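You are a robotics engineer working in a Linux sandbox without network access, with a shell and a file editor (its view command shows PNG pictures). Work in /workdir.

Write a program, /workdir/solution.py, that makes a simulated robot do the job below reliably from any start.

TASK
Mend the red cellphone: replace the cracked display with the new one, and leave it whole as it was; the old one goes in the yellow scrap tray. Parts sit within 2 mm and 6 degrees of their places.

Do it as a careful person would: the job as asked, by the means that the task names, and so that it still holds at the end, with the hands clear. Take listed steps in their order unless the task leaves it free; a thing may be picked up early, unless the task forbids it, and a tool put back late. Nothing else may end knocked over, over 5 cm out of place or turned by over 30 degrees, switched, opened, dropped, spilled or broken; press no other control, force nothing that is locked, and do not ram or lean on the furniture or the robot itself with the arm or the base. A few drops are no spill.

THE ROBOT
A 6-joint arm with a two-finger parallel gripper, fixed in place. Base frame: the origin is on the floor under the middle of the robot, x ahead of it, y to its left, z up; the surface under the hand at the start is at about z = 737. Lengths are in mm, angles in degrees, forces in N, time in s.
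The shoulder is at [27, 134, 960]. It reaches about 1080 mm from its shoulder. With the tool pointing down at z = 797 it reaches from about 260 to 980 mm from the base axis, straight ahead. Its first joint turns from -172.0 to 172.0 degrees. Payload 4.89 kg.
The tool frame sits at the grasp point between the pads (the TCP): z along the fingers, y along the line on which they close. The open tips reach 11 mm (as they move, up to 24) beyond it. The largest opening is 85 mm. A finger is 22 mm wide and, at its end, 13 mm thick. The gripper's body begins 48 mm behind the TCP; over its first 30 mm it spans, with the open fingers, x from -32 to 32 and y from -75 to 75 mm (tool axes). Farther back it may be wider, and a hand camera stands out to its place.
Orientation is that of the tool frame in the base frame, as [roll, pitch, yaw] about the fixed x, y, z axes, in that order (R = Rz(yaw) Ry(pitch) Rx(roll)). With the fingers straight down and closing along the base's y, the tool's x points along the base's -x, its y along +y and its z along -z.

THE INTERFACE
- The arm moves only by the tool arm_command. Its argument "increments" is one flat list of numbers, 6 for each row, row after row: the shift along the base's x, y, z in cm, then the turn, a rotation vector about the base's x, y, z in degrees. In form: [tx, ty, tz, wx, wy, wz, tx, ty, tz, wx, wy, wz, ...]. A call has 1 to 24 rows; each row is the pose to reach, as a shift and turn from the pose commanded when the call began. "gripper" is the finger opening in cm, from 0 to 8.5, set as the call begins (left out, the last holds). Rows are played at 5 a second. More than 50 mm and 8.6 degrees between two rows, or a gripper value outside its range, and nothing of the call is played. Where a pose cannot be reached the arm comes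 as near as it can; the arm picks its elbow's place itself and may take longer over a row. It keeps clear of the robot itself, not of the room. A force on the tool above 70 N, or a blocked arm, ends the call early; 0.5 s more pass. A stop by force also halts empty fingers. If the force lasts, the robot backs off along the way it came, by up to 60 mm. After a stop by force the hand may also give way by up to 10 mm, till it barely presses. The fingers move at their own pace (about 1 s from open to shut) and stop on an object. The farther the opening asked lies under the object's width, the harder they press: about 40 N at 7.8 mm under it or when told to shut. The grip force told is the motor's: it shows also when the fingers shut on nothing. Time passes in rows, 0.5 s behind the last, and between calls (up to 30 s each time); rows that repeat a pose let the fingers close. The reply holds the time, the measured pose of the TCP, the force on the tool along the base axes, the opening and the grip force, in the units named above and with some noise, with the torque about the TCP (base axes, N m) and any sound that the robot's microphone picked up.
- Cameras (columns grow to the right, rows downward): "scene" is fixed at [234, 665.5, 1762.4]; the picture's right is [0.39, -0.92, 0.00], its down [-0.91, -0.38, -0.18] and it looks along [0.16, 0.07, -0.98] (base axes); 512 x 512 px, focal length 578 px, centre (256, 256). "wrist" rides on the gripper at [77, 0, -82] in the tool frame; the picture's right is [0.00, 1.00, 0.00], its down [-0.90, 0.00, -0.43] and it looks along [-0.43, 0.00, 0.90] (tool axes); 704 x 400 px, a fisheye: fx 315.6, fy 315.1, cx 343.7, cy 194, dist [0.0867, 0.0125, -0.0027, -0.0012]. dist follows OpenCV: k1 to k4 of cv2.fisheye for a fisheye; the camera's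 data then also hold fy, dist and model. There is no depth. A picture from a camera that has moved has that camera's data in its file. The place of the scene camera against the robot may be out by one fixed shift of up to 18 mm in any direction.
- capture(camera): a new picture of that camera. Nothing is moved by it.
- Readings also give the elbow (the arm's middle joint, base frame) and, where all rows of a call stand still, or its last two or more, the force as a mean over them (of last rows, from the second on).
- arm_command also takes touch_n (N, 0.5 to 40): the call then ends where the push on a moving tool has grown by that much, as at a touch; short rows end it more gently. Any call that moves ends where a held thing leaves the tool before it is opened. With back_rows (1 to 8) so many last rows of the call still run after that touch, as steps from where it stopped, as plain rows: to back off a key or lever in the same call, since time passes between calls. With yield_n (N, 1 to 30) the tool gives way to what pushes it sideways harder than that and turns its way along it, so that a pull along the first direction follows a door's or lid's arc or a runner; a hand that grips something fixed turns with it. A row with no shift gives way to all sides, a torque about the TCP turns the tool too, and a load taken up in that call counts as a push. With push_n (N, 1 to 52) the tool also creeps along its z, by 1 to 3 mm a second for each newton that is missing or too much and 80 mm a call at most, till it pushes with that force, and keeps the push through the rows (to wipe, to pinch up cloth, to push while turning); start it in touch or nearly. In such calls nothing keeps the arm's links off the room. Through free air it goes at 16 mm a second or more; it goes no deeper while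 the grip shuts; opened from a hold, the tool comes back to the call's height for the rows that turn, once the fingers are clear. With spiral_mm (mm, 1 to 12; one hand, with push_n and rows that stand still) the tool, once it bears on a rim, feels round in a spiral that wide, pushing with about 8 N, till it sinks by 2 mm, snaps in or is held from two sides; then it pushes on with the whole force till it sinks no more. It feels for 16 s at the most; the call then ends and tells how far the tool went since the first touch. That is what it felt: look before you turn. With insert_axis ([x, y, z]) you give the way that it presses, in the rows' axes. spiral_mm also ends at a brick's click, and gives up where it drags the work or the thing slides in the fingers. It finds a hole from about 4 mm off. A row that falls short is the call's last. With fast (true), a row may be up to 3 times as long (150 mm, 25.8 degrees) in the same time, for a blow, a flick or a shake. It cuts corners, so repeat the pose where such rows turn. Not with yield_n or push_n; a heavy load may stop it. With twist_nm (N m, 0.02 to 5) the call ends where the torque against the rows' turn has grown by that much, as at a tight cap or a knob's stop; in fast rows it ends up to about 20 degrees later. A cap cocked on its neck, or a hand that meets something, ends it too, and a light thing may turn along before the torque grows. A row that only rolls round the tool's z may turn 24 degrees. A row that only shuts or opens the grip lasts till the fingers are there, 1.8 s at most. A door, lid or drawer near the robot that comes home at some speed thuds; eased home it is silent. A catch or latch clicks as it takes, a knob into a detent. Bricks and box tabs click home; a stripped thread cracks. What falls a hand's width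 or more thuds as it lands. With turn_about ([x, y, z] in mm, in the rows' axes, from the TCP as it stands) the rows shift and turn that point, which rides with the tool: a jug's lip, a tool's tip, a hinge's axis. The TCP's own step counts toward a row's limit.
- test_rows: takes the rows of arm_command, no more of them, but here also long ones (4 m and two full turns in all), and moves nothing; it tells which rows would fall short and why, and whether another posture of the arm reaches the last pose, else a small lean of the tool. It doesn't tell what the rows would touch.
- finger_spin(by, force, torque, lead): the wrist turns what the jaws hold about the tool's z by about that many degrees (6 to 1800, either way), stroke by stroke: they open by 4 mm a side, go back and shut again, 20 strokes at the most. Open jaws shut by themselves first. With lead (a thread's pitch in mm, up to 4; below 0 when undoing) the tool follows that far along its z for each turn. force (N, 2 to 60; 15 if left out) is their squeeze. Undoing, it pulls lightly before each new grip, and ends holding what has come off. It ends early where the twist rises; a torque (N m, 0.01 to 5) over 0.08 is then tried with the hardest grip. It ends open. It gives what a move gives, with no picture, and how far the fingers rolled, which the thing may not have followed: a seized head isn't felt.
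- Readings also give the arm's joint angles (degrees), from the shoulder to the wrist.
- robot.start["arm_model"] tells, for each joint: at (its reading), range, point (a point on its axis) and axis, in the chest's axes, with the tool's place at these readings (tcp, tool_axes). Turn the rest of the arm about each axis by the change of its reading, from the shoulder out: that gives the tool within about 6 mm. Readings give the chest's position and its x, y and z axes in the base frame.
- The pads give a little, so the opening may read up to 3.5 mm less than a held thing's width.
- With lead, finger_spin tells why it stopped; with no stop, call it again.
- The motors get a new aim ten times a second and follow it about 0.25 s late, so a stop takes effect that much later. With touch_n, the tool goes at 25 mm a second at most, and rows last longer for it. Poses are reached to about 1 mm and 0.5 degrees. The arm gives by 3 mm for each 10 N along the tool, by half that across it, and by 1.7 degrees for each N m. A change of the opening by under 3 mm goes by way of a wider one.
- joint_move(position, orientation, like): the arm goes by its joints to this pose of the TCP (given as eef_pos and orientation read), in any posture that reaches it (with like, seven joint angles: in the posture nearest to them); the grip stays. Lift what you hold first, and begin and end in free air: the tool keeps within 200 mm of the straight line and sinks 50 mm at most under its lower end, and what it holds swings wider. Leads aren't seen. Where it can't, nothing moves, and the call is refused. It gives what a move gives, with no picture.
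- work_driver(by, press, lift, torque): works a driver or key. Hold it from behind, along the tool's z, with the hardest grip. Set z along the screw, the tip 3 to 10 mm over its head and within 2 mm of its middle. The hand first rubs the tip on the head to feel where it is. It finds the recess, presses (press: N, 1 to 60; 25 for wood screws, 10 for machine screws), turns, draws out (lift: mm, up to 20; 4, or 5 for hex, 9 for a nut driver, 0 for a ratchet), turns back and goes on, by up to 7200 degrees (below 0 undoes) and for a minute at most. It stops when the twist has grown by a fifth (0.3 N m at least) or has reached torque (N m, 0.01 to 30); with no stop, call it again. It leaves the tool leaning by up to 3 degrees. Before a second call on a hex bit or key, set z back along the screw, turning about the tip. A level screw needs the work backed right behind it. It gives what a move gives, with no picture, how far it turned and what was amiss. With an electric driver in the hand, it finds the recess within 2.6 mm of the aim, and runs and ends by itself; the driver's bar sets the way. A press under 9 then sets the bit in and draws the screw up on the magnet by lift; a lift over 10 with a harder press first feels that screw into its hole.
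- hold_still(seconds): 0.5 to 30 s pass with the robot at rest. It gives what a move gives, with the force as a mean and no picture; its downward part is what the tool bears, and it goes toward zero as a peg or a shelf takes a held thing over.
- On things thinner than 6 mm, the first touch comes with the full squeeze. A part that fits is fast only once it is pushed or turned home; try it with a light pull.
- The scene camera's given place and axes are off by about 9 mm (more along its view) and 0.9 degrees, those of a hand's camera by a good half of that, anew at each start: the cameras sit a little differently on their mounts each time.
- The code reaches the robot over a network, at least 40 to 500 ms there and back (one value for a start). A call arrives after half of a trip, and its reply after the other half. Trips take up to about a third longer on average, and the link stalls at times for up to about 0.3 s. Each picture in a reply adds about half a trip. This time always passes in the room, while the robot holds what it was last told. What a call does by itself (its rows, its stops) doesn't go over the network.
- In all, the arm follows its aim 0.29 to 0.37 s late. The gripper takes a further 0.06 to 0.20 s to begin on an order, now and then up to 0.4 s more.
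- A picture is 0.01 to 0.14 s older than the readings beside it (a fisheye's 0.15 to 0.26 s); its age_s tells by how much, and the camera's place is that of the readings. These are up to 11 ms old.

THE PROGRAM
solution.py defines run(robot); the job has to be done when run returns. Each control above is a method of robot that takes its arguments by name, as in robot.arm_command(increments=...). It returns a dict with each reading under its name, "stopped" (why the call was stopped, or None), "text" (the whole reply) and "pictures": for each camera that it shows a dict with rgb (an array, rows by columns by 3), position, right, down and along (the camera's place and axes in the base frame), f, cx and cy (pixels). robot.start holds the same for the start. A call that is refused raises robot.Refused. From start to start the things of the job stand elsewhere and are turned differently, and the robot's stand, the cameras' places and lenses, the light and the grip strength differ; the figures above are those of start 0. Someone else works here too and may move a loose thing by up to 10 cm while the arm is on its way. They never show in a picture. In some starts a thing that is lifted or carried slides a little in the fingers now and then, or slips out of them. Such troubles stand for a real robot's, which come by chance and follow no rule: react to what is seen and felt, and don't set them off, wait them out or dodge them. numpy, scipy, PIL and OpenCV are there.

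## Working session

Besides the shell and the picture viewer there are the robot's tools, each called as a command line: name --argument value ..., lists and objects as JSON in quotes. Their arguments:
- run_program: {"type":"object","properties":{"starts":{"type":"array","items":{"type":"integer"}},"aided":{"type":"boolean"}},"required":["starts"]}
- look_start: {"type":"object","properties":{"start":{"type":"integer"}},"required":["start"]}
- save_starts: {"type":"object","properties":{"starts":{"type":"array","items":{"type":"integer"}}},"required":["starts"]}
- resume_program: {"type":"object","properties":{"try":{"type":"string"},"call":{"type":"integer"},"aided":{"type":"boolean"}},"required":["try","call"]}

Start 0 reads:
clock: 0.0
eef_pos: [393.5, 219.3, 1030.1]
orientation: [180.0, 0.0, -180.0]
force: [0.4, -0.2, -0.3]
torque: [0.03, 0.0, 0.03]
opening: 85.1
finger_force: 0.1
joint angles: [13.7, -14.0, 0.0, 118.8, 104.8, 90.0, 13.7]
elbow: [-41.8, -17.4, 1369.9]
chest position: [-0.2, -0.1, 959.8]
chest axes: [[1.0, 0.0, 0.0], [0.0, 1.0, 0.0], [0.0, 0.0, 1.0]]
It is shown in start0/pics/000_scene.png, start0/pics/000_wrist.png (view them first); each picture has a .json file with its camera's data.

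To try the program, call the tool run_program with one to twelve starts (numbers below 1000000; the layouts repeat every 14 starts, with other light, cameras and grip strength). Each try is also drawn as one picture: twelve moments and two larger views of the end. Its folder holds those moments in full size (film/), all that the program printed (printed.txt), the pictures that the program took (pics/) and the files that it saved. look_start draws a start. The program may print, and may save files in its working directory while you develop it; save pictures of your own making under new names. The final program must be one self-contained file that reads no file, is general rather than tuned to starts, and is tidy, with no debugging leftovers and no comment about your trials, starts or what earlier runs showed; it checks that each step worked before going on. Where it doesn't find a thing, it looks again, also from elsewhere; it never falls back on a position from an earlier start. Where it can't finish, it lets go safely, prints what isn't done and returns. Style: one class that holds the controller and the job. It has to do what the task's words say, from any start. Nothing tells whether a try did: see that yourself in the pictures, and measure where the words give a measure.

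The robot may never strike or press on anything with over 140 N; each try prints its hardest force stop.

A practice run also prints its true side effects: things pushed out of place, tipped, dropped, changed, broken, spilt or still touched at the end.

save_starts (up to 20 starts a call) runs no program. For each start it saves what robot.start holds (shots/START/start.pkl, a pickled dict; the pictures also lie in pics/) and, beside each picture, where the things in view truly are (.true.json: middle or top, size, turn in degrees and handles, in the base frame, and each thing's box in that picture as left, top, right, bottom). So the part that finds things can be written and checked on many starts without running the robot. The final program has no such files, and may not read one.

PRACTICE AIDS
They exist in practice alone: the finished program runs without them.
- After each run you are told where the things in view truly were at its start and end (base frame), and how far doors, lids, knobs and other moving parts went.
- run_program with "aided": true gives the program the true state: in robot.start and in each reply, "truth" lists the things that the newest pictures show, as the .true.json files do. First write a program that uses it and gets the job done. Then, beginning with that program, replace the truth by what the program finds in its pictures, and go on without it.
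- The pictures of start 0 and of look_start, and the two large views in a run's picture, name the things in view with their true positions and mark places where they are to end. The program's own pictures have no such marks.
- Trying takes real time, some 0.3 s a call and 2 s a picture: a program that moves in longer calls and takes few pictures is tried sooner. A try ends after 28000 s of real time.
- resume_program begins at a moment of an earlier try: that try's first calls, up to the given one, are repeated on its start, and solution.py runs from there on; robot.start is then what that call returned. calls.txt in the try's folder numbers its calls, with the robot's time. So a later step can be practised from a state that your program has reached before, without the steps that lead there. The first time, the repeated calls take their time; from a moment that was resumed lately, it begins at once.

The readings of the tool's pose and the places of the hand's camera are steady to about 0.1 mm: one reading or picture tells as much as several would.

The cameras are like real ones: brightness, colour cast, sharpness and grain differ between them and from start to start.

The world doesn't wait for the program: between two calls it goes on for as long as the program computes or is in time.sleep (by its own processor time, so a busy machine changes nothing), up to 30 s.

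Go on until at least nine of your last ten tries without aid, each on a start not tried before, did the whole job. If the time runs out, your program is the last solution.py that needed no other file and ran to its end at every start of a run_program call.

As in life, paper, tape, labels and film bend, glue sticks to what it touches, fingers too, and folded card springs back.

```bash
cd /workdir; ls -laR . | head -50; cat start0/pics/*.json; nproc; python3 -c "import cv2, scipy, numpy; print(cv2.__version__, scipy.__version__, numpy.__version__)"
```

```text
.:
total 16
drwxr-xr-x  4 agent agent 4096 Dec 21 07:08 .
drwxr-xr-x 22 root  root  4096 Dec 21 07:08 ..
drwxr-xr-x  2 agent agent 4096 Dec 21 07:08 pics
drwxr-xr-x  3 agent agent 4096 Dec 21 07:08 start0

./pics:
total 8
drwxr-xr-x 2 agent agent 4096 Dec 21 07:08 .
drwxr-xr-x 4 agent agent 4096 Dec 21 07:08 ..

./start0:
total 12
drwxr-xr-x 3 agent agent 4096 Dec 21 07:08 .
drwxr-xr-x 4 agent agent 4096 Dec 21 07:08 ..
drwxr-xr-x 2 agent agent 4096 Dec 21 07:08 pics

./start0/pics:
total 748
drwxr-xr-x 2 agent agent   4096 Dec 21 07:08 .
drwxr-xr-x 3 agent agent   4096 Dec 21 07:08 ..
-rw-r--r-- 1 agent agent    196 Jan  1  1970 000_scene.json
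-rw-r--r-- 1 agent agent 376351 Jan  1  1970 000_scene.png
-rw-r--r-- 1 agent agent    270 Jan  1  1970 000_wrist.json
-rw-r--r-- 1 agent agent 371774 Jan  1  1970 000_wrist.png
{"position": [234.0, 665.5, 1762.4], "right": [0.3864, -0.9223, 0.0], "down": [-0.9077, -0.3803, -0.1773], "along": [0.1636, 0.0685, -0.9841], "f": 578.0, "cx": 256.0, "cy": 256.0, "age_s": 0.093}{"position": [316.8, 219.2, 1111.8], "right": [-0.0015, 1.0, 0.0002], "down": [0.9023, 0.0012, 0.4311], "along": [0.4311, 0.0009, -0.9023], "f": 315.6, "cx": 343.7, "cy": 194.0, "fy": 315.1, "dist": [0.0867, 0.0125, -0.0027, -0.0012], "model": "fisheye", "age_s": 0.236}2
4.12.0 1.16.1 2.3.5
```

View /workdir/start0/pics/000_scene.png

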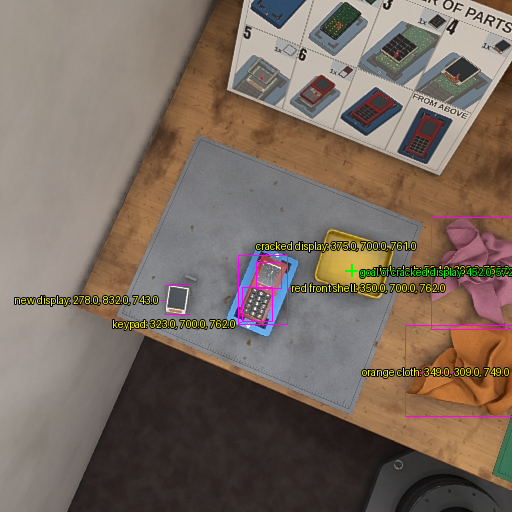

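View /workdir/start0/pics/000_wrist.png

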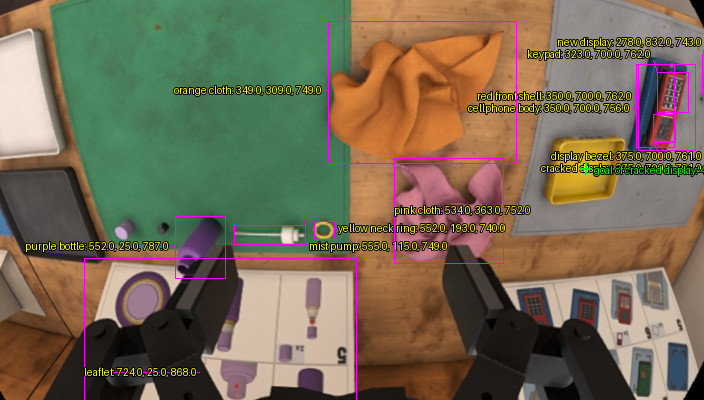

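save_starts --starts '[0,1,2,3,4,5,6,7,8,9,10,11,12,13]'

```text
shots/0: start.pkl, pics/000_scene.true.json, pics/000_wrist.true.json
shots/1: start.pkl, pics/000_scene.true.json, pics/000_wrist.true.json
shots/2: start.pkl, pics/000_scene.true.json, pics/000_wrist.true.json
shots/3: start.pkl, pics/000_scene.true.json, pics/000_wrist.true.json
shots/4: start.pkl, pics/000_scene.true.json, pics/000_wrist.true.json
shots/5: start.pkl, pics/000_scene.true.json, pics/000_wrist.true.json
shots/6: start.pkl, pics/000_scene.true.json, pics/000_wrist.true.json
shots/7: start.pkl, pics/000_scene.true.json, pics/000_wrist.true.json
shots/8: start.pkl, pics/000_scene.true.json, pics/000_wrist.true.json
shots/9: start.pkl, pics/000_scene.true.json, pics/000_wrist.true.json
shots/10: start.pkl, pics/000_scene.true.json, pics/000_wrist.true.json
shots/11: start.pkl, pics/000_scene.true.json, pics/000_wrist.true.json
shots/12: start.pkl, pics/000_scene.true.json, pics/000_wrist.true.json
shots/13: start.pkl, pics/000_scene.true.json, pics/000_wrist.true.json
```

```bash
cd /workdir; ls -R shots/0; cat shots/0/pics/000_scene.true.json; echo; python3 -c "
import pickle
d=pickle.load(open('shots/0/start.pkl','rb'))
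for k,v in d.items():
    if k=='pictures':
        for c,p in v.items(): print(c,{a:(b if a!='rgb' else b.shape) for a,b in p.items()})
    else: print(k,v)
"
python3 -c "
from PIL import Image
W=Image.new('RGB',(512*4,512*2))
for i in range(8):
    W.paste(Image.open(f'shots/{i}/pics/000_scene.png'),((i%4)*512,(i//4)*512))
W.save('/tmp/a.png')
W=Image.new('RGB',(512*3,512*2))
for i in range(6):
    W.paste(Image.open(f'shots/{i+8}/pics/000_scene.png'),((i%3)*512,(i//3)*512))
W.save('/tmp/b.png')
im=Image.open('shots/0/pics/000_scene.png').crop((220,0,512,190)).resize((292*5,190*5),Image.LANCZOS); im.save('/tmp/c.png')
"
```

```text
shots/0:
pics
start.pkl

shots/0/pics:
000_scene.json
000_scene.png
000_scene.true.json
000_wrist.json
000_wrist.png
000_wrist.true.json
{"time_s": 0.0, "things": [{"name": "keypad", "centre": [323.0, 700.0, 762.0], "size": [39.0, 51.0, 6.0], "yaw": -90.0, "tilt": 0, "foot_top_z": [759.0, 765.0], "box": [242, 287, 272, 321]}, {"name": "new display", "centre": [278.0, 832.0, 743.0], "size": [35.0, 46.0, 3.0], "yaw": -77.0, "tilt": 9, "foot_top_z": [737.0, 749.0], "box": [165, 285, 189, 314]}, {"name": "cellphone body", "centre": [350.0, 700.0, 756.0], "size": [48.0, 112.0, 10.0], "yaw": -90.0, "tilt": 0, "foot_top_z": [751.0, 761.0]}, {"name": "display bezel", "centre": [375.0, 700.0, 761.0], "size": [38.0, 46.0, 4.0], "yaw": -90.0, "tilt": 0, "foot_top_z": [759.0, 763.0]}, {"name": "red front shell", "centre": [350.0, 700.0, 762.0], "size": [48.0, 112.0, 6.0], "yaw": -90.0, "tilt": 0, "foot_top_z": [759.0, 765.0], "box": [238, 255, 287, 324]}, {"name": "cracked display", "centre": [375.0, 700.0, 761.0], "size": [35.0, 46.0, 3.0], "yaw": -90.0, "tilt": 0, "foot_top_z": [759.0, 762.0], "box": [256, 262, 281, 288]}, {"name": "scrap", "top": [452.0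, 572.0, 741.0], "size": [114.0, 89.0], "yaw": -85.0}, {"name": "orange cloth", "centre": [349.0, 309.0, 749.0], "corners": [[282.0, 413.0, 743.0], [346.0, 207.0, 740.0], [427.0, 224.0, 739.0], [414.0, 375.0, 740.0]], "top_z": 788.0, "box": [405, 325, 512, 416]}, {"name": "yellow neck ring", "centre": [552.0, 193.0, 740.0], "size": [28.0, 28.0, 5.0], "yaw": -90.0, "tilt": 0, "foot_top_z": [737.0, 742.0]}, {"name": "mist pump", "centre": [555.0, 115.0, 749.0], "size": [25.0, 25.0, 102.0], "yaw": 174.0, "tilt": 89, "foot_top_z": [732.0, 765.0]}, {"name": "pink cloth", "centre": [534.0, 363.0, 752.0], "corners": [[445.0, 420.0, 741.0], [450.0, 285.0, 753.0], [574.0, 297.0, 752.0], [602.0, 426.0, 743.0]], "top_z": 794.0, "box": [431, 217, 512, 329]}, {"name": "purple bottle", "centre": [552.0, 25.0, 787.0], "size": [38.0, 38.0, 100.0], "yaw": -90.0, "tilt": 0, "foot_top_z": [737.0, 837.0]}, {"name": "leaflet", "centre": [724.0, 25.0, 868.0], "size": [420.0, 193.0, 265.0], "yaw": -90.0, "tilt": 0, "foot_top_z": [735.0, 1000.0]}]}
stopped None
text clock: 0.0
eef_pos: [393.5, 219.3, 1030.1]
orientation: [180.0, 0.0, -180.0]
force: [0.4, -0.2, -0.3]
torque: [0.03, 0.0, 0.03]
opening: 85.1
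finger_force: 0.1
joint angles: [13.7, -14.0, 0.0, 118.8, 104.8, 90.0, 13.7]
elbow: [-41.8, -17.4, 1369.9]
chest position: [-0.2, -0.1, 959.8]
chest axes: [[1.0, 0.0, 0.0], [0.0, 1.0, 0.0], [0.0, 0.0, 1.0]]
clock 0.0
eef_pos [393.5, 219.3, 1030.1]
orientation [180.0, 0.0, -180.0]
force [0.4, -0.2, -0.3]
torque [0.03, 0.0, 0.03]
opening 85.1
finger_force 0.1
joint angles [13.7, -14.0, 0.0, 118.8, 104.8, 90.0, 13.7]
elbow [-41.8, -17.4, 1369.9]
chest position [-0.2, -0.1, 959.8]
chest axes [[1.0, 0.0, 0.0], [0.0, 1.0, 0.0], [0.0, 0.0, 1.0]]
scene {'position': array([ 234. ,  665.5, 1762.4]), 'right': array([ 0.3864, -0.9223,  0.    ]), 'down': array([-0.9077, -0.3803, -0.1773]), 'along': array([ 0.1636,  0.0685, -0.9841]), 'f': 578.0, 'cx': 256.0, 'cy': 256.0, 'age_s': 0.093, 'rgb': (512, 512, 3)}
wrist {'position': array([ 316.8,  219.2, 1111.8]), 'right': array([-1.5e-03,  1.0e+00,  2.0e-04]), 'down': array([0.9023, 0.0012, 0.4311]), 'along': array([ 4.311e-01,  9.000e-04, -9.023e-01]), 'f': 315.6, 'cx': 343.7, 'cy': 194.0, 'fy': 315.1, 'dist': array([ 0.0867,  0.0125, -0.0027, -0.0012]), 'model': 'fisheye', 'age_s': 0.236, 'rgb': (400, 704, 3)}
arm_model {'at': [13.72, -14.01, 0.0, 118.85, 104.84, 90.0, 13.71], 'range': [[-170.0, 170.0], [-95.0, 112.0], [0.0, 0.0], [2.0, 164.0], [-66.0, 273.0], [-170.0, 170.0], [-175.0, 175.0]], 'point': [[60.0, 0.0, 0.0], [27.3, 134.1, 0.0], [27.3, 134.1, 0.0], [-41.6, -17.6, 412.4], [326.5, 72.2, 312.0], [296.4, 195.6, 312.0], [393.5, 219.3, 212.0]], 'axis': [[0.0, 0.0, 1.0], [-0.2371, 0.9715, 0.0], [0.0, 0.0, 0.0], [-0.2371, 0.9715, 0.0], [0.2371, -0.9715, 0.0], [-0.9715, -0.2371, 0.0], [0.0, 0.0, -1.0]], 'slides': [False, False, False, False, False, False, False], 'tcp': [393.5, 219.3, 69.9], 'tool_axes': [[-1.0, 0.0, 0.0], [0.0, 1.0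, 0.0], [0.0, 0.0, -1.0]]}
```

View /tmp/a.png

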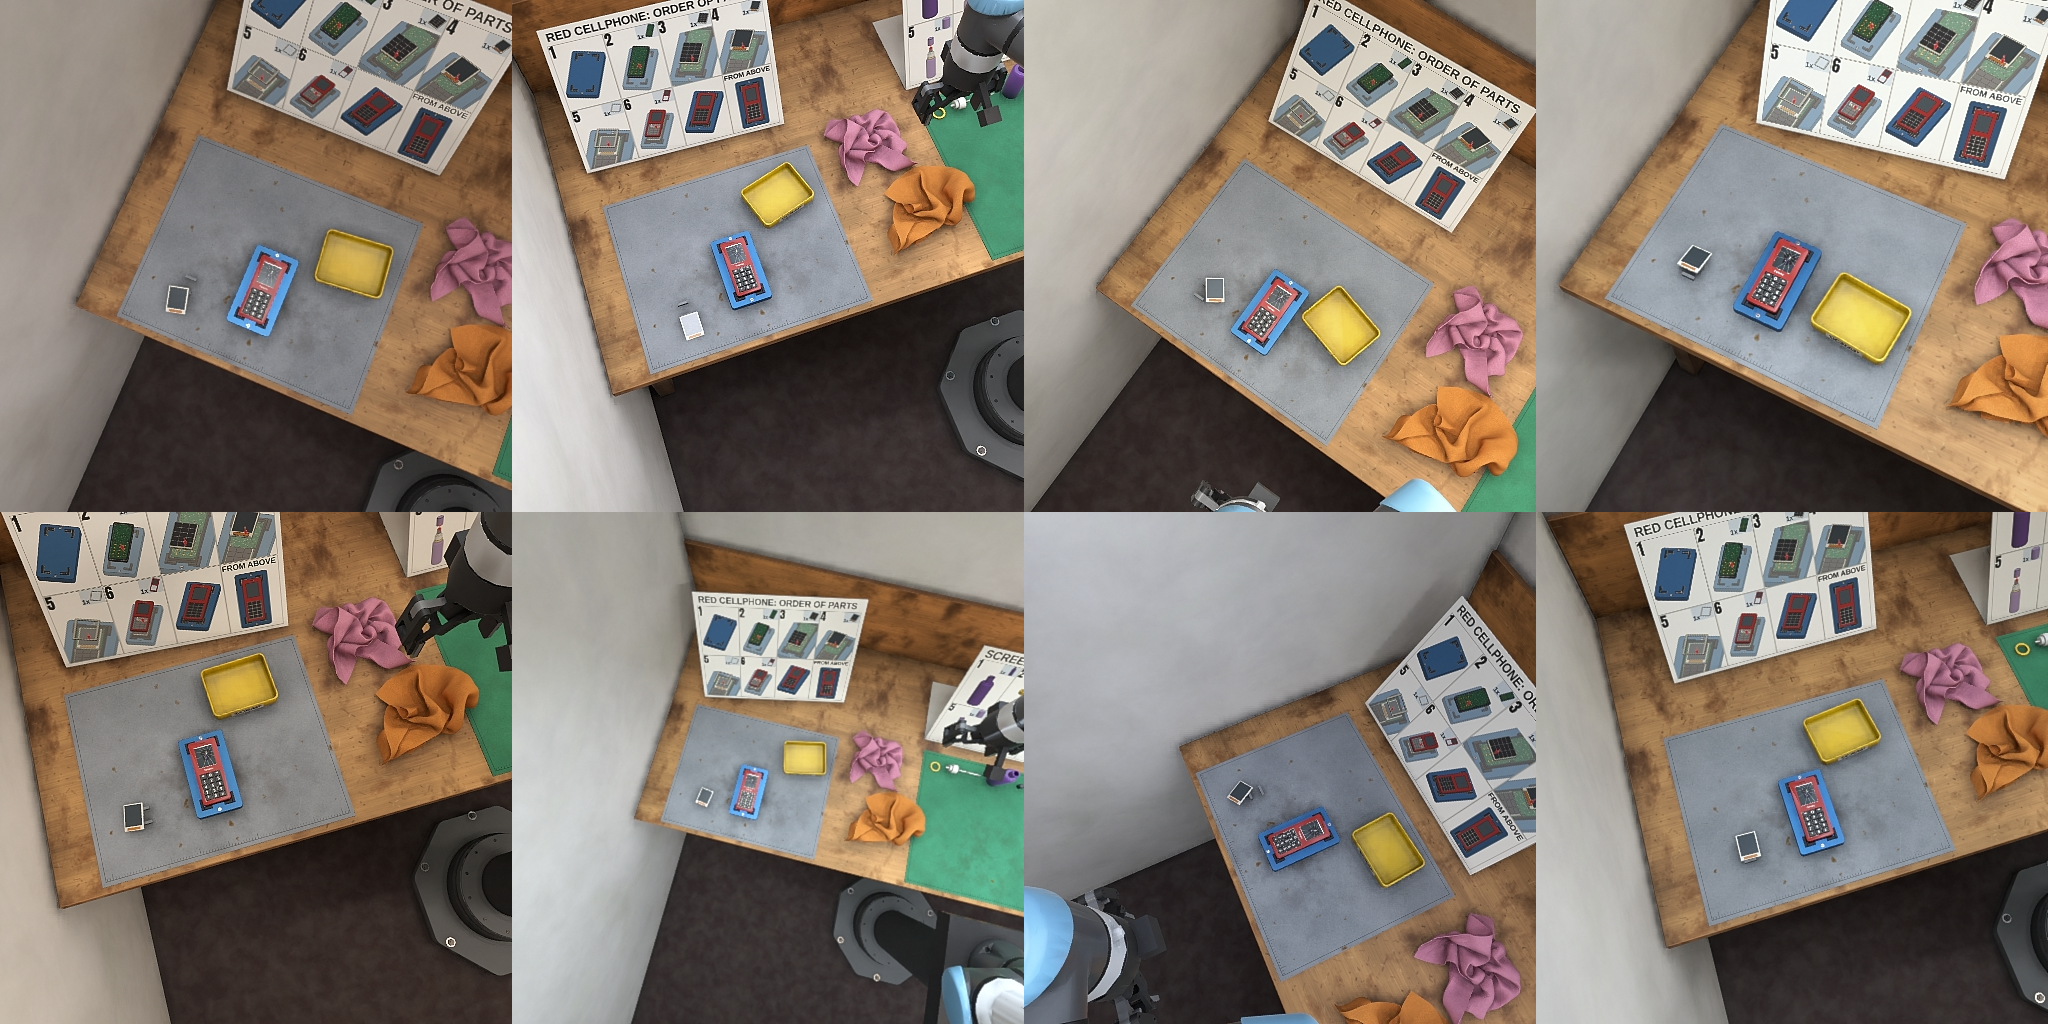

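View /tmp/b.png

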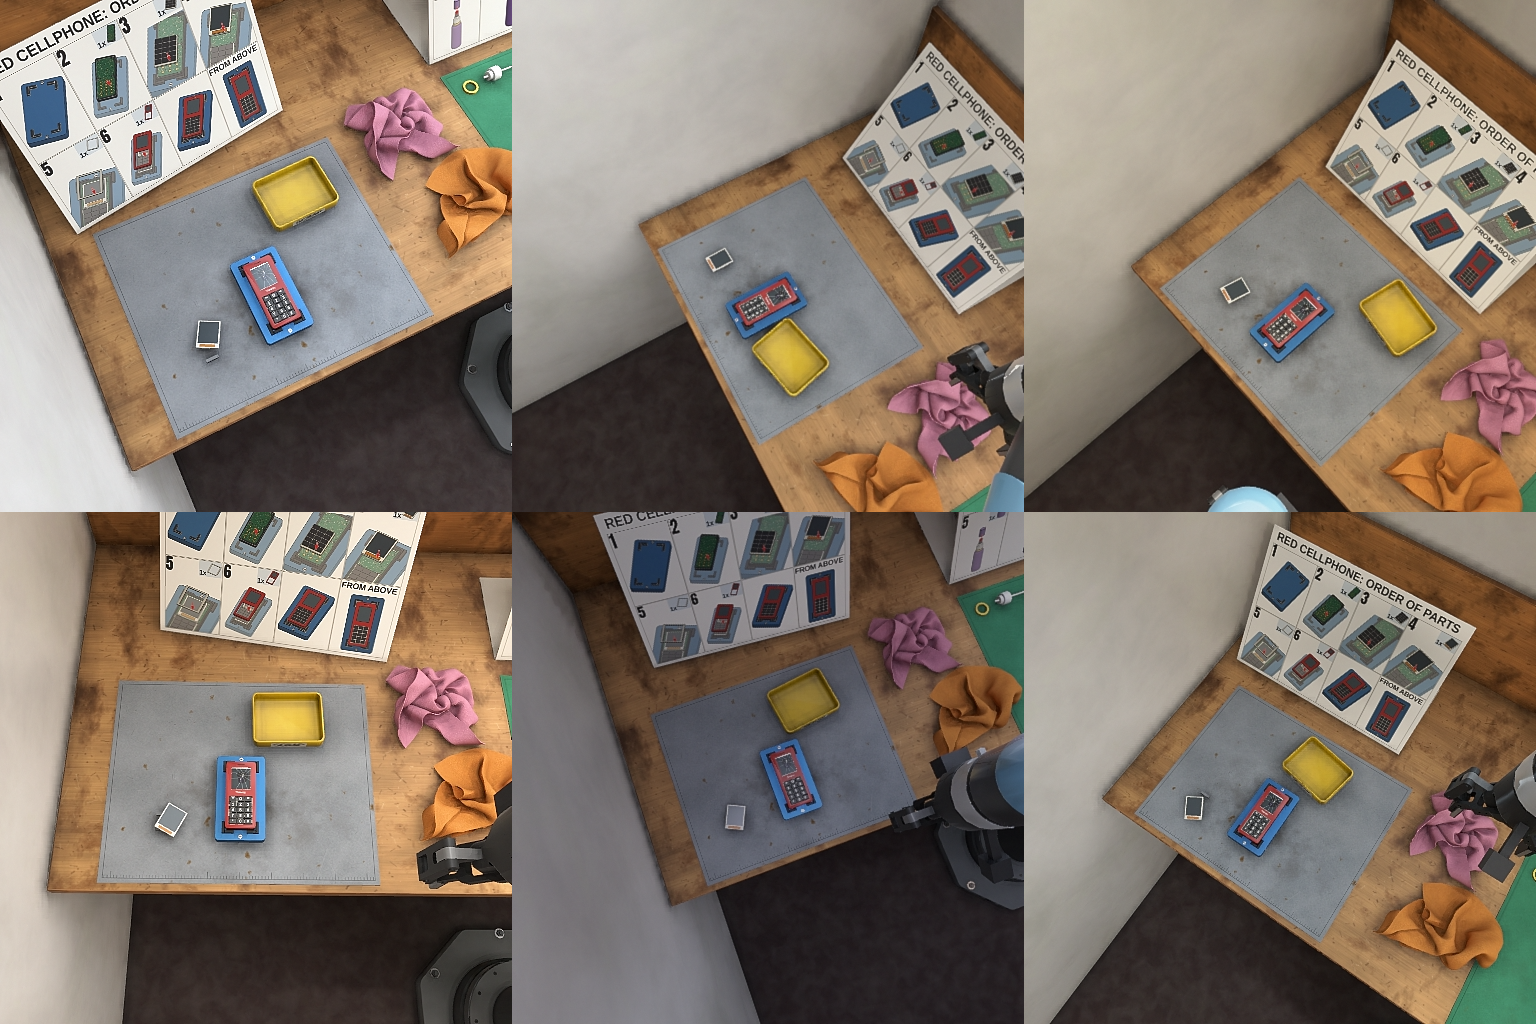

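View /tmp/c.png

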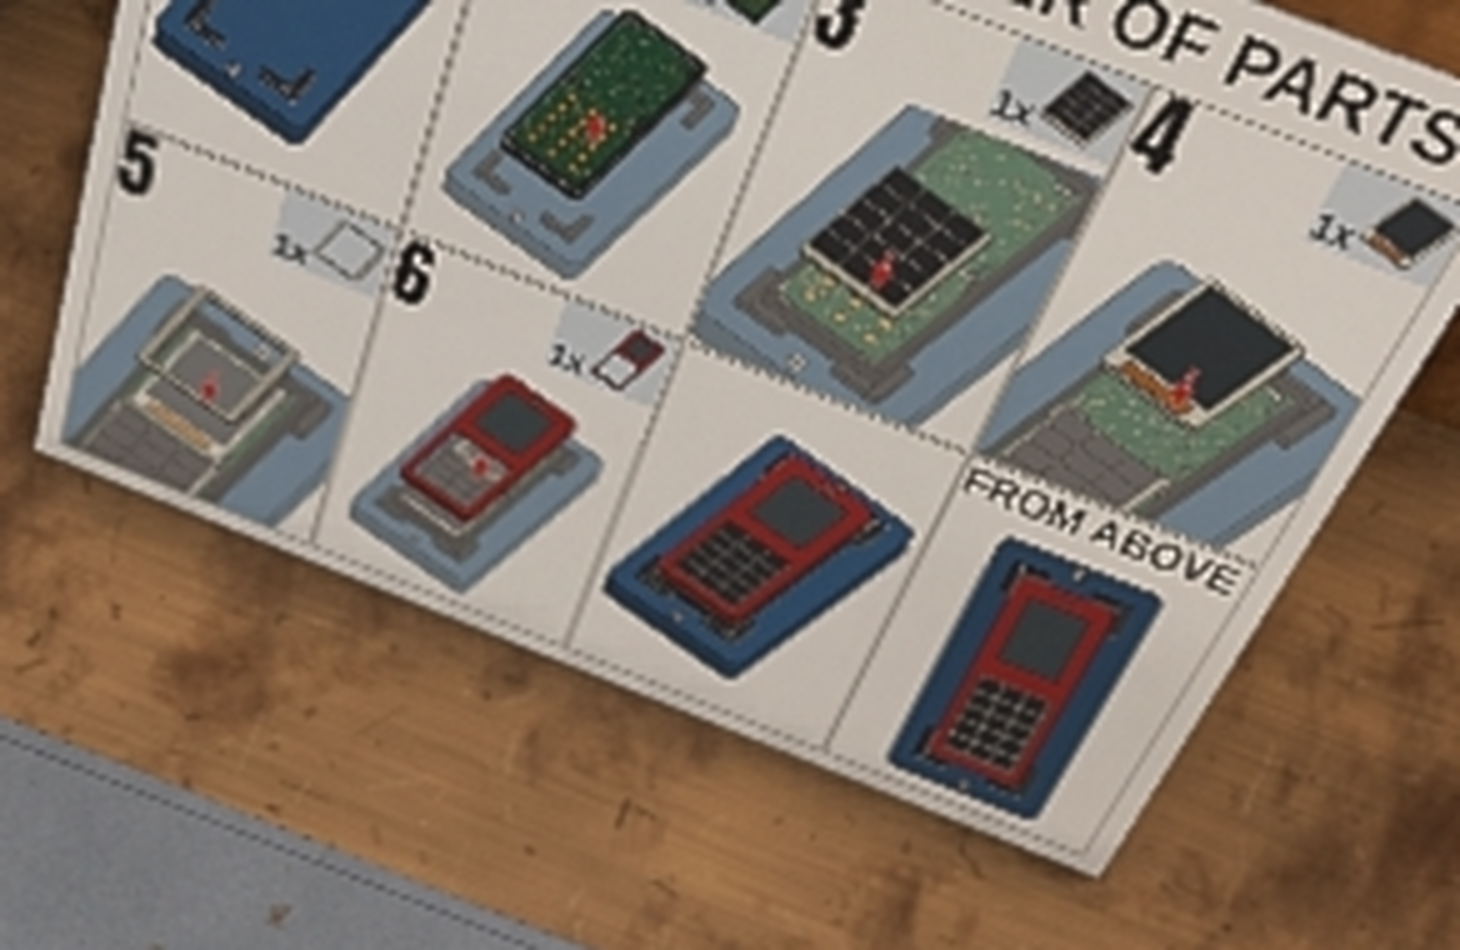

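```bash
cd /workdir; python3 -c "
import json,pickle
for i in range(14):
    d=pickle.load(open(f'shots/{i}/start.pkl','rb'))
    print('==',i,d['eef_pos'],d['orientation'],d['joint angles'],d['chest position'],d['pictures']['scene']['position'],d['pictures']['scene']['f'], d['pictures']['wrist']['f'],d['pictures']['wrist']['cx'],d['pictures']['wrist']['cy'],d['pictures']['wrist']['dist'])
    t=json.load(open(f'shots/{i}/pics/000_scene.true.json'))['things']
    for x in t:
        if x['name'] in('new display','red front shell','scrap','cracked display') or 'leaf' in x['name']: print('   ',{k:v for k,v in x.items() if k not in ('box',)})
"
python3 -c "
from PIL import Image
import json
W=Image.new('RGB',(300*5,300*3))
for i in range(14):
    t=json.load(open(f'shots/{i}/pics/000_scene.true.json'))['things']
    b=[x for x in t if x['name']=='new display'][0]['box']
    cx,cy=(b[0]+b[2])//2,(b[1]+b[3])//2
    W.paste(Image.open(f'shots/{i}/pics/000_scene.png').crop((cx-37,cy-37,cx+38,cy+38)).resize((300,300),Image.BICUBIC),((i%5)*300,(i//5)*300))
W.save('/tmp/a.png')"
```

```text
== 0 [393.5, 219.3, 1030.1] [180.0, 0.0, -180.0] [13.7, -14.0, 0.0, 118.8, 104.8, 90.0, 13.7] [-0.2, -0.1, 959.8] [ 234.   665.5 1762.4] 578.0 315.6 343.7 194.0 [ 0.0867  0.0125 -0.0027 -0.0012]
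    {'name': 'new display', 'centre': [278.0, 832.0, 743.0], 'size': [35.0, 46.0, 3.0], 'yaw': -77.0, 'tilt': 9, 'foot_top_z': [737.0, 749.0]}
    {'name': 'red front shell', 'centre': [350.0, 700.0, 762.0], 'size': [48.0, 112.0, 6.0], 'yaw': -90.0, 'tilt': 0, 'foot_top_z': [759.0, 765.0]}
    {'name': 'cracked display', 'centre': [375.0, 700.0, 761.0], 'size': [35.0, 46.0, 3.0], 'yaw': -90.0, 'tilt': 0, 'foot_top_z': [759.0, 762.0]}
    {'name': 'scrap', 'top': [452.0, 572.0, 741.0], 'size': [114.0, 89.0], 'yaw': -85.0}
    {'name': 'leaflet', 'centre': [724.0, 25.0, 868.0], 'size': [420.0, 193.0, 265.0], 'yaw': -90.0, 'tilt': 0, 'foot_top_z': [735.0, 1000.0]}
== 1 [405.9, 304.9, 1016.5] [180.0, 0.0, -179.9] [24.5, -4.1, 0.0, 112.7, 108.6, 90.0, 24.4] [-0.1, 0.0, 960.0] [-105.2  804.2 2003.5] 703.4 315.6 343.7 194.0 [ 0.0867  0.0125 -0.0027 -0.0012]
    {'name': 'new display', 'centre': [274.0, 821.0, 742.0], 'size': [35.0, 46.0, 3.0], 'yaw': -90.0, 'tilt': 9, 'foot_top_z': [737.0, 747.0]}
    {'name': 'red front shell', 'centre': [350.0, 700.0, 762.0], 'size': [48.0, 112.0, 6.0], 'yaw': -90.0, 'tilt': 0, 'foot_top_z': [759.0, 765.0]}
    {'name': 'cracked display', 'centre': [375.0, 700.0, 761.0], 'size': [35.0, 46.0, 3.0], 'yaw': -90.0, 'tilt': 0, 'foot_top_z': [759.0, 762.0]}
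    {'name': 'scrap', 'top': [475.0, 582.0, 741.0], 'size': [114.0, 89.0], 'yaw': -73.0}
== 2 [62.8, 531.2, 1046.6] [180.0, 0.0, -180.0] [75.0, 4.5, 0.0, 99.5, 104.0, 90.0, 75.0] [0.1, -0.0, 960.0] [ 155.8  548.5 2012.6] 703.4 315.6 343.7 194.0 [ 0.0867  0.0125 -0.0027 -0.0012]
    {'name': 'new display', 'centre': [325.0, 808.0, 744.0], 'size': [35.0, 46.0, 3.0], 'yaw': -53.0, 'tilt': 19, 'foot_top_z': [737.0, 751.0]}
    {'name': 'red front shell', 'centre': [350.0, 700.0, 762.0], 'size': [48.0, 112.0, 6.0], 'yaw': -90.0, 'tilt': 0, 'foot_top_z': [759.0, 765.0]}
    {'name': 'cracked display', 'centre': [375.0, 700.0, 761.0], 'size': [35.0, 46.0, 3.0], 'yaw': -90.0, 'tilt': 0, 'foot_top_z': [759.0, 762.0]}
    {'name': 'scrap', 'top': [403.0, 580.0, 741.0], 'size': [114.0, 89.0], 'yaw': -106.0}
== 3 [-57.1, 427.9, 1073.1] [179.9, 0.0, -179.9] [87.7, -8.7, 0.0, 108.2, 99.6, 90.0, 87.7] [0.1, -0.1, 960.0] [ -19.7  494.9 1698.9] 703.4 315.6 343.7 194.0 [ 0.0867  0.0125 -0.0027 -0.0012]
    {'name': 'new display', 'centre': [325.0, 829.0, 745.0], 'size': [35.0, 46.0, 3.0], 'yaw': -90.0, 'tilt': 18, 'foot_top_z': [737.0, 754.0]}
    {'name': 'red front shell', 'centre': [350.0, 700.0, 762.0], 'size': [48.0, 112.0, 6.0], 'yaw': -90.0, 'tilt': 0, 'foot_top_z': [759.0, 765.0]}
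    {'name': 'cracked display', 'centre': [375.0, 700.0, 761.0], 'size': [35.0, 46.0, 3.0], 'yaw': -90.0, 'tilt': 0, 'foot_top_z': [759.0, 762.0]}
    {'name': 'scrap', 'top': [346.0, 565.0, 741.0], 'size': [114.0, 89.0], 'yaw': -96.0}
== 4 [334.4, 382.3, 1080.1] [180.0, 0.0, 180.0] [37.8, -4.9, 0.0, 103.9, 99.0, 90.0, 37.8] [0.1, -0.0, 959.9] [  90.1  695.5 1663.4] 544.3 315.6 343.7 194.0 [ 0.0867  0.0125 -0.0027 -0.0012]
    {'name': 'new display', 'centre': [312.0, 844.0, 743.0], 'size': [35.0, 46.0, 3.0], 'yaw': -100.0, 'tilt': 14, 'foot_top_z': [737.0, 750.0]}
    {'name': 'red front shell', 'centre': [350.0, 700.0, 762.0], 'size': [48.0, 112.0, 6.0], 'yaw': -90.0, 'tilt': 0, 'foot_top_z': [759.0, 765.0]}
    {'name': 'cracked display', 'centre': [375.0, 700.0, 761.0], 'size': [35.0, 46.0, 3.0], 'yaw': -90.0, 'tilt': 0, 'foot_top_z': [759.0, 762.0]}
    {'name': 'scrap', 'top': [492.0, 608.0, 741.0], 'size': [114.0, 89.0], 'yaw': -88.0}
== 5 [524.7, 245.2, 1000.0] [-180.0, 0.0, -180.0] [13.1, 5.7, 0.0, 105.4, 111.1, 90.0, 13.0] [-0.1, 0.2, 959.9] [ 213.   630.5 1705.7] 345.6 315.6 343.7 194.0 [ 0.0867  0.0125 -0.0027 -0.0012]
    {'name': 'new display', 'centre': [306.0, 818.0, 746.0], 'size': [35.0, 46.0, 3.0], 'yaw': -99.0, 'tilt': 0, 'foot_top_z': [744.0, 747.0]}
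    {'name': 'red front shell', 'centre': [350.0, 700.0, 762.0], 'size': [48.0, 112.0, 6.0], 'yaw': -90.0, 'tilt': 0, 'foot_top_z': [759.0, 765.0]}
    {'name': 'cracked display', 'centre': [375.0, 700.0, 761.0], 'size': [35.0, 46.0, 3.0], 'yaw': -90.0, 'tilt': 0, 'foot_top_z': [759.0, 762.0]}
    {'name': 'scrap', 'top': [482.0, 568.0, 741.0], 'size': [114.0, 89.0], 'yaw': -78.0}
    {'name': 'leaflet', 'centre': [724.0, 25.0, 868.0], 'size': [420.0, 193.0, 265.0], 'yaw': -90.0, 'tilt': 0, 'foot_top_z': [735.0, 1000.0]}
== 6 [76.5, 571.4, 1072.5] [180.0, 0.0, 180.0] [74.8, 9.4, 0.0, 90.2, 99.5, 90.0, 74.8] [0.1, -0.1, 959.9] [ 221.   484.4 1640.3] 468.0 315.6 343.7 194.0 [ 0.0867  0.0125 -0.0027 -0.0012]
    {'name': 'new display', 'centre': [281.0, 838.0, 743.0], 'size': [35.0, 46.0, 3.0], 'yaw': -60.0, 'tilt': 15, 'foot_top_z': [737.0, 749.0]}
    {'name': 'red front shell', 'centre': [350.0, 700.0, 762.0], 'size': [48.0, 112.0, 6.0], 'yaw': -90.0, 'tilt': 0, 'foot_top_z': [759.0, 765.0]}
    {'name': 'cracked display', 'centre': [375.0, 700.0, 761.0], 'size': [35.0, 46.0, 3.0], 'yaw': -90.0, 'tilt': 0, 'foot_top_z': [759.0, 762.0]}
    {'name': 'scrap', 'top': [495.0, 609.0, 741.0], 'size': [114.0, 89.0], 'yaw': -86.0}
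== 7 [-144.6, 568.5, 1024.9] [180.0, 0.0, -180.0] [97.0, 15.1, 0.0, 90.2, 105.3, 90.0, 97.0] [0.0, -0.0, 960.0] [  32.2  816.1 1737.3] 590.2 315.6 343.7 194.0 [ 0.0867  0.0125 -0.0027 -0.0012]
    {'name': 'new display', 'centre': [322.0, 822.0, 746.0], 'size': [35.0, 46.0, 3.0], 'yaw': -92.0, 'tilt': 0, 'foot_top_z': [744.0, 747.0]}
    {'name': 'red front shell', 'centre': [350.0, 700.0, 762.0], 'size': [48.0, 112.0, 6.0], 'yaw': -90.0, 'tilt': 0, 'foot_top_z': [759.0, 765.0]}
    {'name': 'cracked display', 'centre': [375.0, 700.0, 761.0], 'size': [35.0, 46.0, 3.0], 'yaw': -90.0, 'tilt': 0, 'foot_top_z': [759.0, 762.0]}
    {'name': 'scrap', 'top': [480.0, 598.0, 741.0], 'size': [114.0, 89.0], 'yaw': -83.0}
== 8 [92.8, 427.1, 1067.6] [180.0, 0.0, -180.0] [67.4, -10.7, 0.0, 110.7, 100.0, 90.0, 67.4] [-0.0, 0.2, 960.2] [ 111.7  837.7 1647.1] 590.5 315.6 343.7 194.0 [ 0.0867  0.0125 -0.0027 -0.0012]
    {'name': 'new display', 'centre': [334.0, 815.0, 744.0], 'size': [35.0, 46.0, 3.0], 'yaw': -118.0, 'tilt': 13, 'foot_top_z': [737.0, 751.0]}
    {'name': 'red front shell', 'centre': [350.0, 700.0, 762.0], 'size': [48.0, 112.0, 6.0], 'yaw': -90.0, 'tilt': 0, 'foot_top_z': [759.0, 765.0]}
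    {'name': 'cracked display', 'centre': [375.0, 700.0, 761.0], 'size': [35.0, 46.0, 3.0], 'yaw': -90.0, 'tilt': 0, 'foot_top_z': [759.0, 762.0]}
    {'name': 'scrap', 'top': [490.0, 587.0, 741.0], 'size': [114.0, 89.0], 'yaw': -88.0}
== 9 [462.3, 360.2, 1062.3] [-180.0, 0.0, 180.0] [27.5, 5.3, 0.0, 96.3, 101.6, 90.0, 27.5] [-0.2, 0.0, 960.1] [ 200.8  425.8 1694.2] 508.1 315.6 343.7 194.0 [ 0.0867  0.0125 -0.0027 -0.0012]
    {'name': 'new display', 'centre': [313.0, 831.0, 746.0], 'size': [35.0, 46.0, 3.0], 'yaw': -89.0, 'tilt': 0, 'foot_top_z': [744.0, 747.0]}
    {'name': 'red front shell', 'centre': [350.0, 700.0, 762.0], 'size': [48.0, 112.0, 6.0], 'yaw': -90.0, 'tilt': 0, 'foot_top_z': [759.0, 765.0]}
    {'name': 'cracked display', 'centre': [375.0, 700.0, 761.0], 'size': [35.0, 46.0, 3.0], 'yaw': -90.0, 'tilt': 0, 'foot_top_z': [759.0, 762.0]}
    {'name': 'scrap', 'top': [338.0, 587.0, 741.0], 'size': [114.0, 89.0], 'yaw': -78.0}
== 10 [55.9, 445.5, 1053.6] [-180.0, 0.0, 180.0] [73.0, -7.8, 0.0, 110.4, 102.6, 90.0, 73.0] [0.0, -0.1, 960.1] [  65.6  390.7 1984.8] 703.4 315.6 343.7 194.0 [ 0.0867  0.0125 -0.0027 -0.0012]
    {'name': 'new display', 'centre': [313.0, 818.0, 746.0], 'size': [35.0, 46.0, 3.0], 'yaw': -103.0, 'tilt': 0, 'foot_top_z': [744.0, 747.0]}
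    {'name': 'red front shell', 'centre': [350.0, 700.0, 762.0], 'size': [48.0, 112.0, 6.0], 'yaw': -90.0, 'tilt': 0, 'foot_top_z': [759.0, 765.0]}
    {'name': 'cracked display', 'centre': [375.0, 700.0, 761.0], 'size': [35.0, 46.0, 3.0], 'yaw': -90.0, 'tilt': 0, 'foot_top_z': [759.0, 762.0]}
    {'name': 'scrap', 'top': [496.0, 575.0, 741.0], 'size': [114.0, 89.0], 'yaw': -100.0}
== 11 [157.4, 466.3, 1079.6] [180.0, 0.0, -180.0] [61.9, -4.0, 0.0, 103.2, 99.2, 90.0, 61.9] [0.1, -0.1, 960.0] [  49.1  699.9 1626.6] 564.2 315.6 343.7 194.0 [ 0.0867  0.0125 -0.0027 -0.0012]
    {'name': 'new display', 'centre': [312.0, 811.0, 745.0], 'size': [35.0, 46.0, 3.0], 'yaw': -117.0, 'tilt': 14, 'foot_top_z': [737.0, 752.0]}
    {'name': 'red front shell', 'centre': [350.0, 700.0, 762.0], 'size': [48.0, 112.0, 6.0], 'yaw': -90.0, 'tilt': 0, 'foot_top_z': [759.0, 765.0]}
    {'name': 'cracked display', 'centre': [375.0, 700.0, 761.0], 'size': [35.0, 46.0, 3.0], 'yaw': -90.0, 'tilt': 0, 'foot_top_z': [759.0, 762.0]}
    {'name': 'scrap', 'top': [492.0, 622.0, 741.0], 'size': [114.0, 89.0], 'yaw': -89.0}
== 12 [213.5, 559.3, 1023.7] [-180.0, 0.0, 180.0] [61.3, 12.0, 0.0, 94.3, 106.3, 90.0, 61.3] [-0.1, -0.1, 959.9] [ 238.6  795.5 1647.4] 468.8 315.6 343.7 194.0 [ 0.0867  0.0125 -0.0027 -0.0012]
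    {'name': 'new display', 'centre': [317.0, 826.0, 746.0], 'size': [35.0, 46.0, 3.0], 'yaw': -115.0, 'tilt': 0, 'foot_top_z': [744.0, 747.0]}
    {'name': 'red front shell', 'centre': [350.0, 700.0, 762.0], 'size': [48.0, 112.0, 6.0], 'yaw': -90.0, 'tilt': 0, 'foot_top_z': [759.0, 765.0]}
    {'name': 'cracked display', 'centre': [375.0, 700.0, 761.0], 'size': [35.0, 46.0, 3.0], 'yaw': -90.0, 'tilt': 0, 'foot_top_z': [759.0, 762.0]}
    {'name': 'scrap', 'top': [489.0, 622.0, 741.0], 'size': [114.0, 89.0], 'yaw': -82.0}
== 13 [419.1, 391.4, 1085.3] [180.0, 0.0, 180.0] [32.9, 3.5, 0.0, 94.8, 98.4, 90.0, 32.9] [-0.1, -0.0, 960.1] [ 113.4  518.4 1704.4] 499.6 315.6 343.7 194.0 [ 0.0867  0.0125 -0.0027 -0.0012]
    {'name': 'new display', 'centre': [287.0, 826.0, 744.0], 'size': [35.0, 46.0, 3.0], 'yaw': -60.0, 'tilt': 11, 'foot_top_z': [737.0, 751.0]}
    {'name': 'red front shell', 'centre': [350.0, 700.0, 762.0], 'size': [48.0, 112.0, 6.0], 'yaw': -90.0, 'tilt': 0, 'foot_top_z': [759.0, 765.0]}
    {'name': 'cracked display', 'centre': [375.0, 700.0, 761.0], 'size': [35.0, 46.0, 3.0], 'yaw': -90.0, 'tilt': 0, 'foot_top_z': [759.0, 762.0]}
    {'name': 'scrap', 'top': [492.0, 664.0, 741.0], 'size': [114.0, 89.0], 'yaw': -101.0}
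```

View /tmp/a.png

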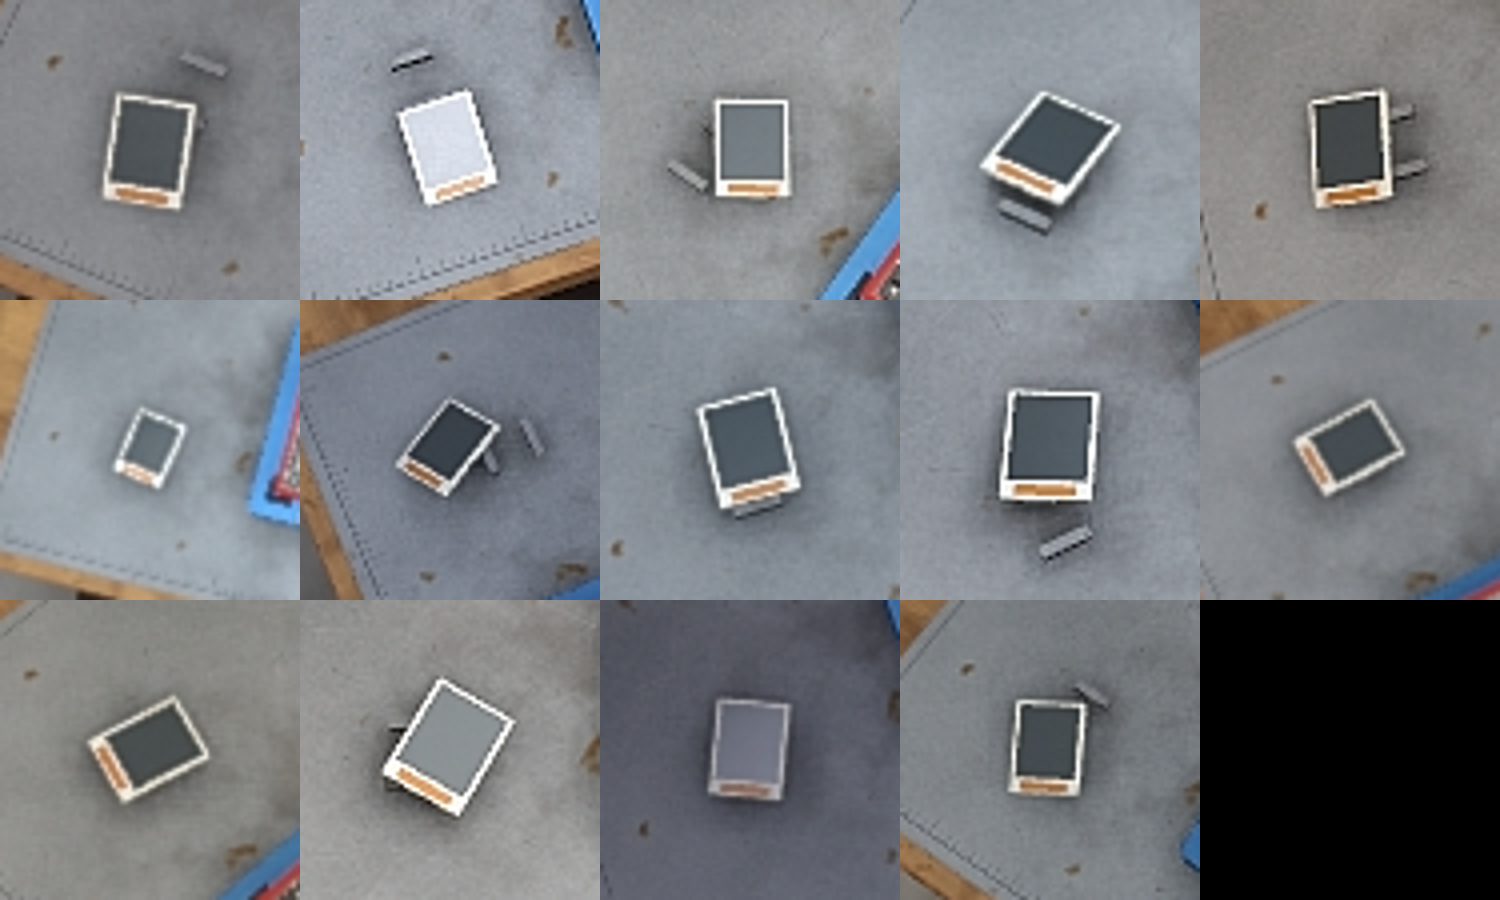

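```bash
mkdir -p /workdir/dev; cd /workdir; cat > dev/base.py <<'EOF'
import numpy as np, cv2, pickle, time
from scipy.spatial.transform import Rotation as Rot
DOWN = np.diag([-1.0, 1.0, -1.0])
def Rz(a): return Rot.from_euler('z', a, degrees=True).as_matrix()
def Ry(a): return Rot.from_euler('y', a, degrees=True).as_matrix()
def Rx(a): return Rot.from_euler('x', a, degrees=True).as_matrix()
class B:
    def __init__(s, robot):
        s.r = robot; s.last = robot.start; s.n = 0; s.log=[]
        s.p = np.array(s.last['eef_pos'], float)
        s.R = Rot.from_euler('xyz', s.last['orientation'], degrees=True).as_matrix()
    def meas(s):
        return np.array(s.last['eef_pos'], float), Rot.from_euler('xyz', s.last['orientation'], degrees=True).as_matrix()
    def show(s, tag=''):
        l = s.last
        print(tag, 't', l['clock'], 'p', l['eef_pos'], 'o', l['orientation'], 'F', l['force'], 'T', l['torque'], 'open', l['opening'], l['finger_force'], 'stop', l['stopped'], list(l.get('pictures',{})), l.get('sound'))
    def go(s, p, R=None, step=40, hold=0, tag='go', **kw):
        p = np.array(p, float); R = s.R if R is None else R
        d = p - s.p; w = Rot.from_matrix(R @ s.R.T).as_rotvec(degrees=True)
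        n = int(max(1, np.ceil(np.linalg.norm(d) / step), np.ceil(np.linalg.norm(w) / 7)))
        if n + hold > 24:
            s.go(s.p + d / 2, Rot.from_rotvec(w / 2, degrees=True).as_matrix() @ s.R, step, tag=tag, **kw)
            if s.last['stopped']: return s.last
            return s.go(p, R, step, hold, tag=tag, **kw)
        rows = [np.r_[d / 10, w] * min(1, (i + 1) / n) for i in range(n + hold)]
        s.last = s.r.arm_command(increments=[float(v) for v in np.ravel(rows)], **kw)
        if s.last['stopped']: s.p, s.R = s.meas()
        else: s.p, s.R = p, R
        s.show(tag)
        return s.last
    def grip(s, mm, rows=1):
        s.last = s.r.arm_command(increments=[0.0] * 6 * rows, gripper=mm / 10); s.show('grip')
    def snap(s, name, cam='wrist'):
        r = s.r.capture(camera=cam)
        pickle.dump(r, open(f'{name}.pkl', 'wb'))
        return r
EOF
cat dev/base.py > solution.py; cat >> solution.py <<'EOF'
def run(robot):
    b = B(robot)
    b.go([350,700,950], DOWN, hold=2); print(b.last['text']); print(b.last.keys())
    r=b.snap('a0'); print(r['text'])
    b.go([350,700,850], DOWN, hold=2); b.snap('a1')
    b.go([350,700,800], DOWN, hold=2); b.snap('a2')
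    b.go([400,700,790], DOWN, hold=2); b.snap('a3')
    b.go([350,700,800], Rz(90)@DOWN, hold=2); b.snap('a4')
    b.go([350,730,800], Rz(90)@Ry(-25)@DOWN, hold=2); b.snap('a5')
    b.go([350,700,850], DOWN, hold=2)
    b.go([300,832,800], DOWN, hold=2); b.snap('a6')
    b.go([300,832,850], DOWN, hold=2)
    b.go([600,700,900], DOWN, hold=2); b.snap('a7')
    b.go([520,700,930], Ry(-35)@DOWN, hold=2); b.snap('a8')
EOF
```

```text
(no output)
```

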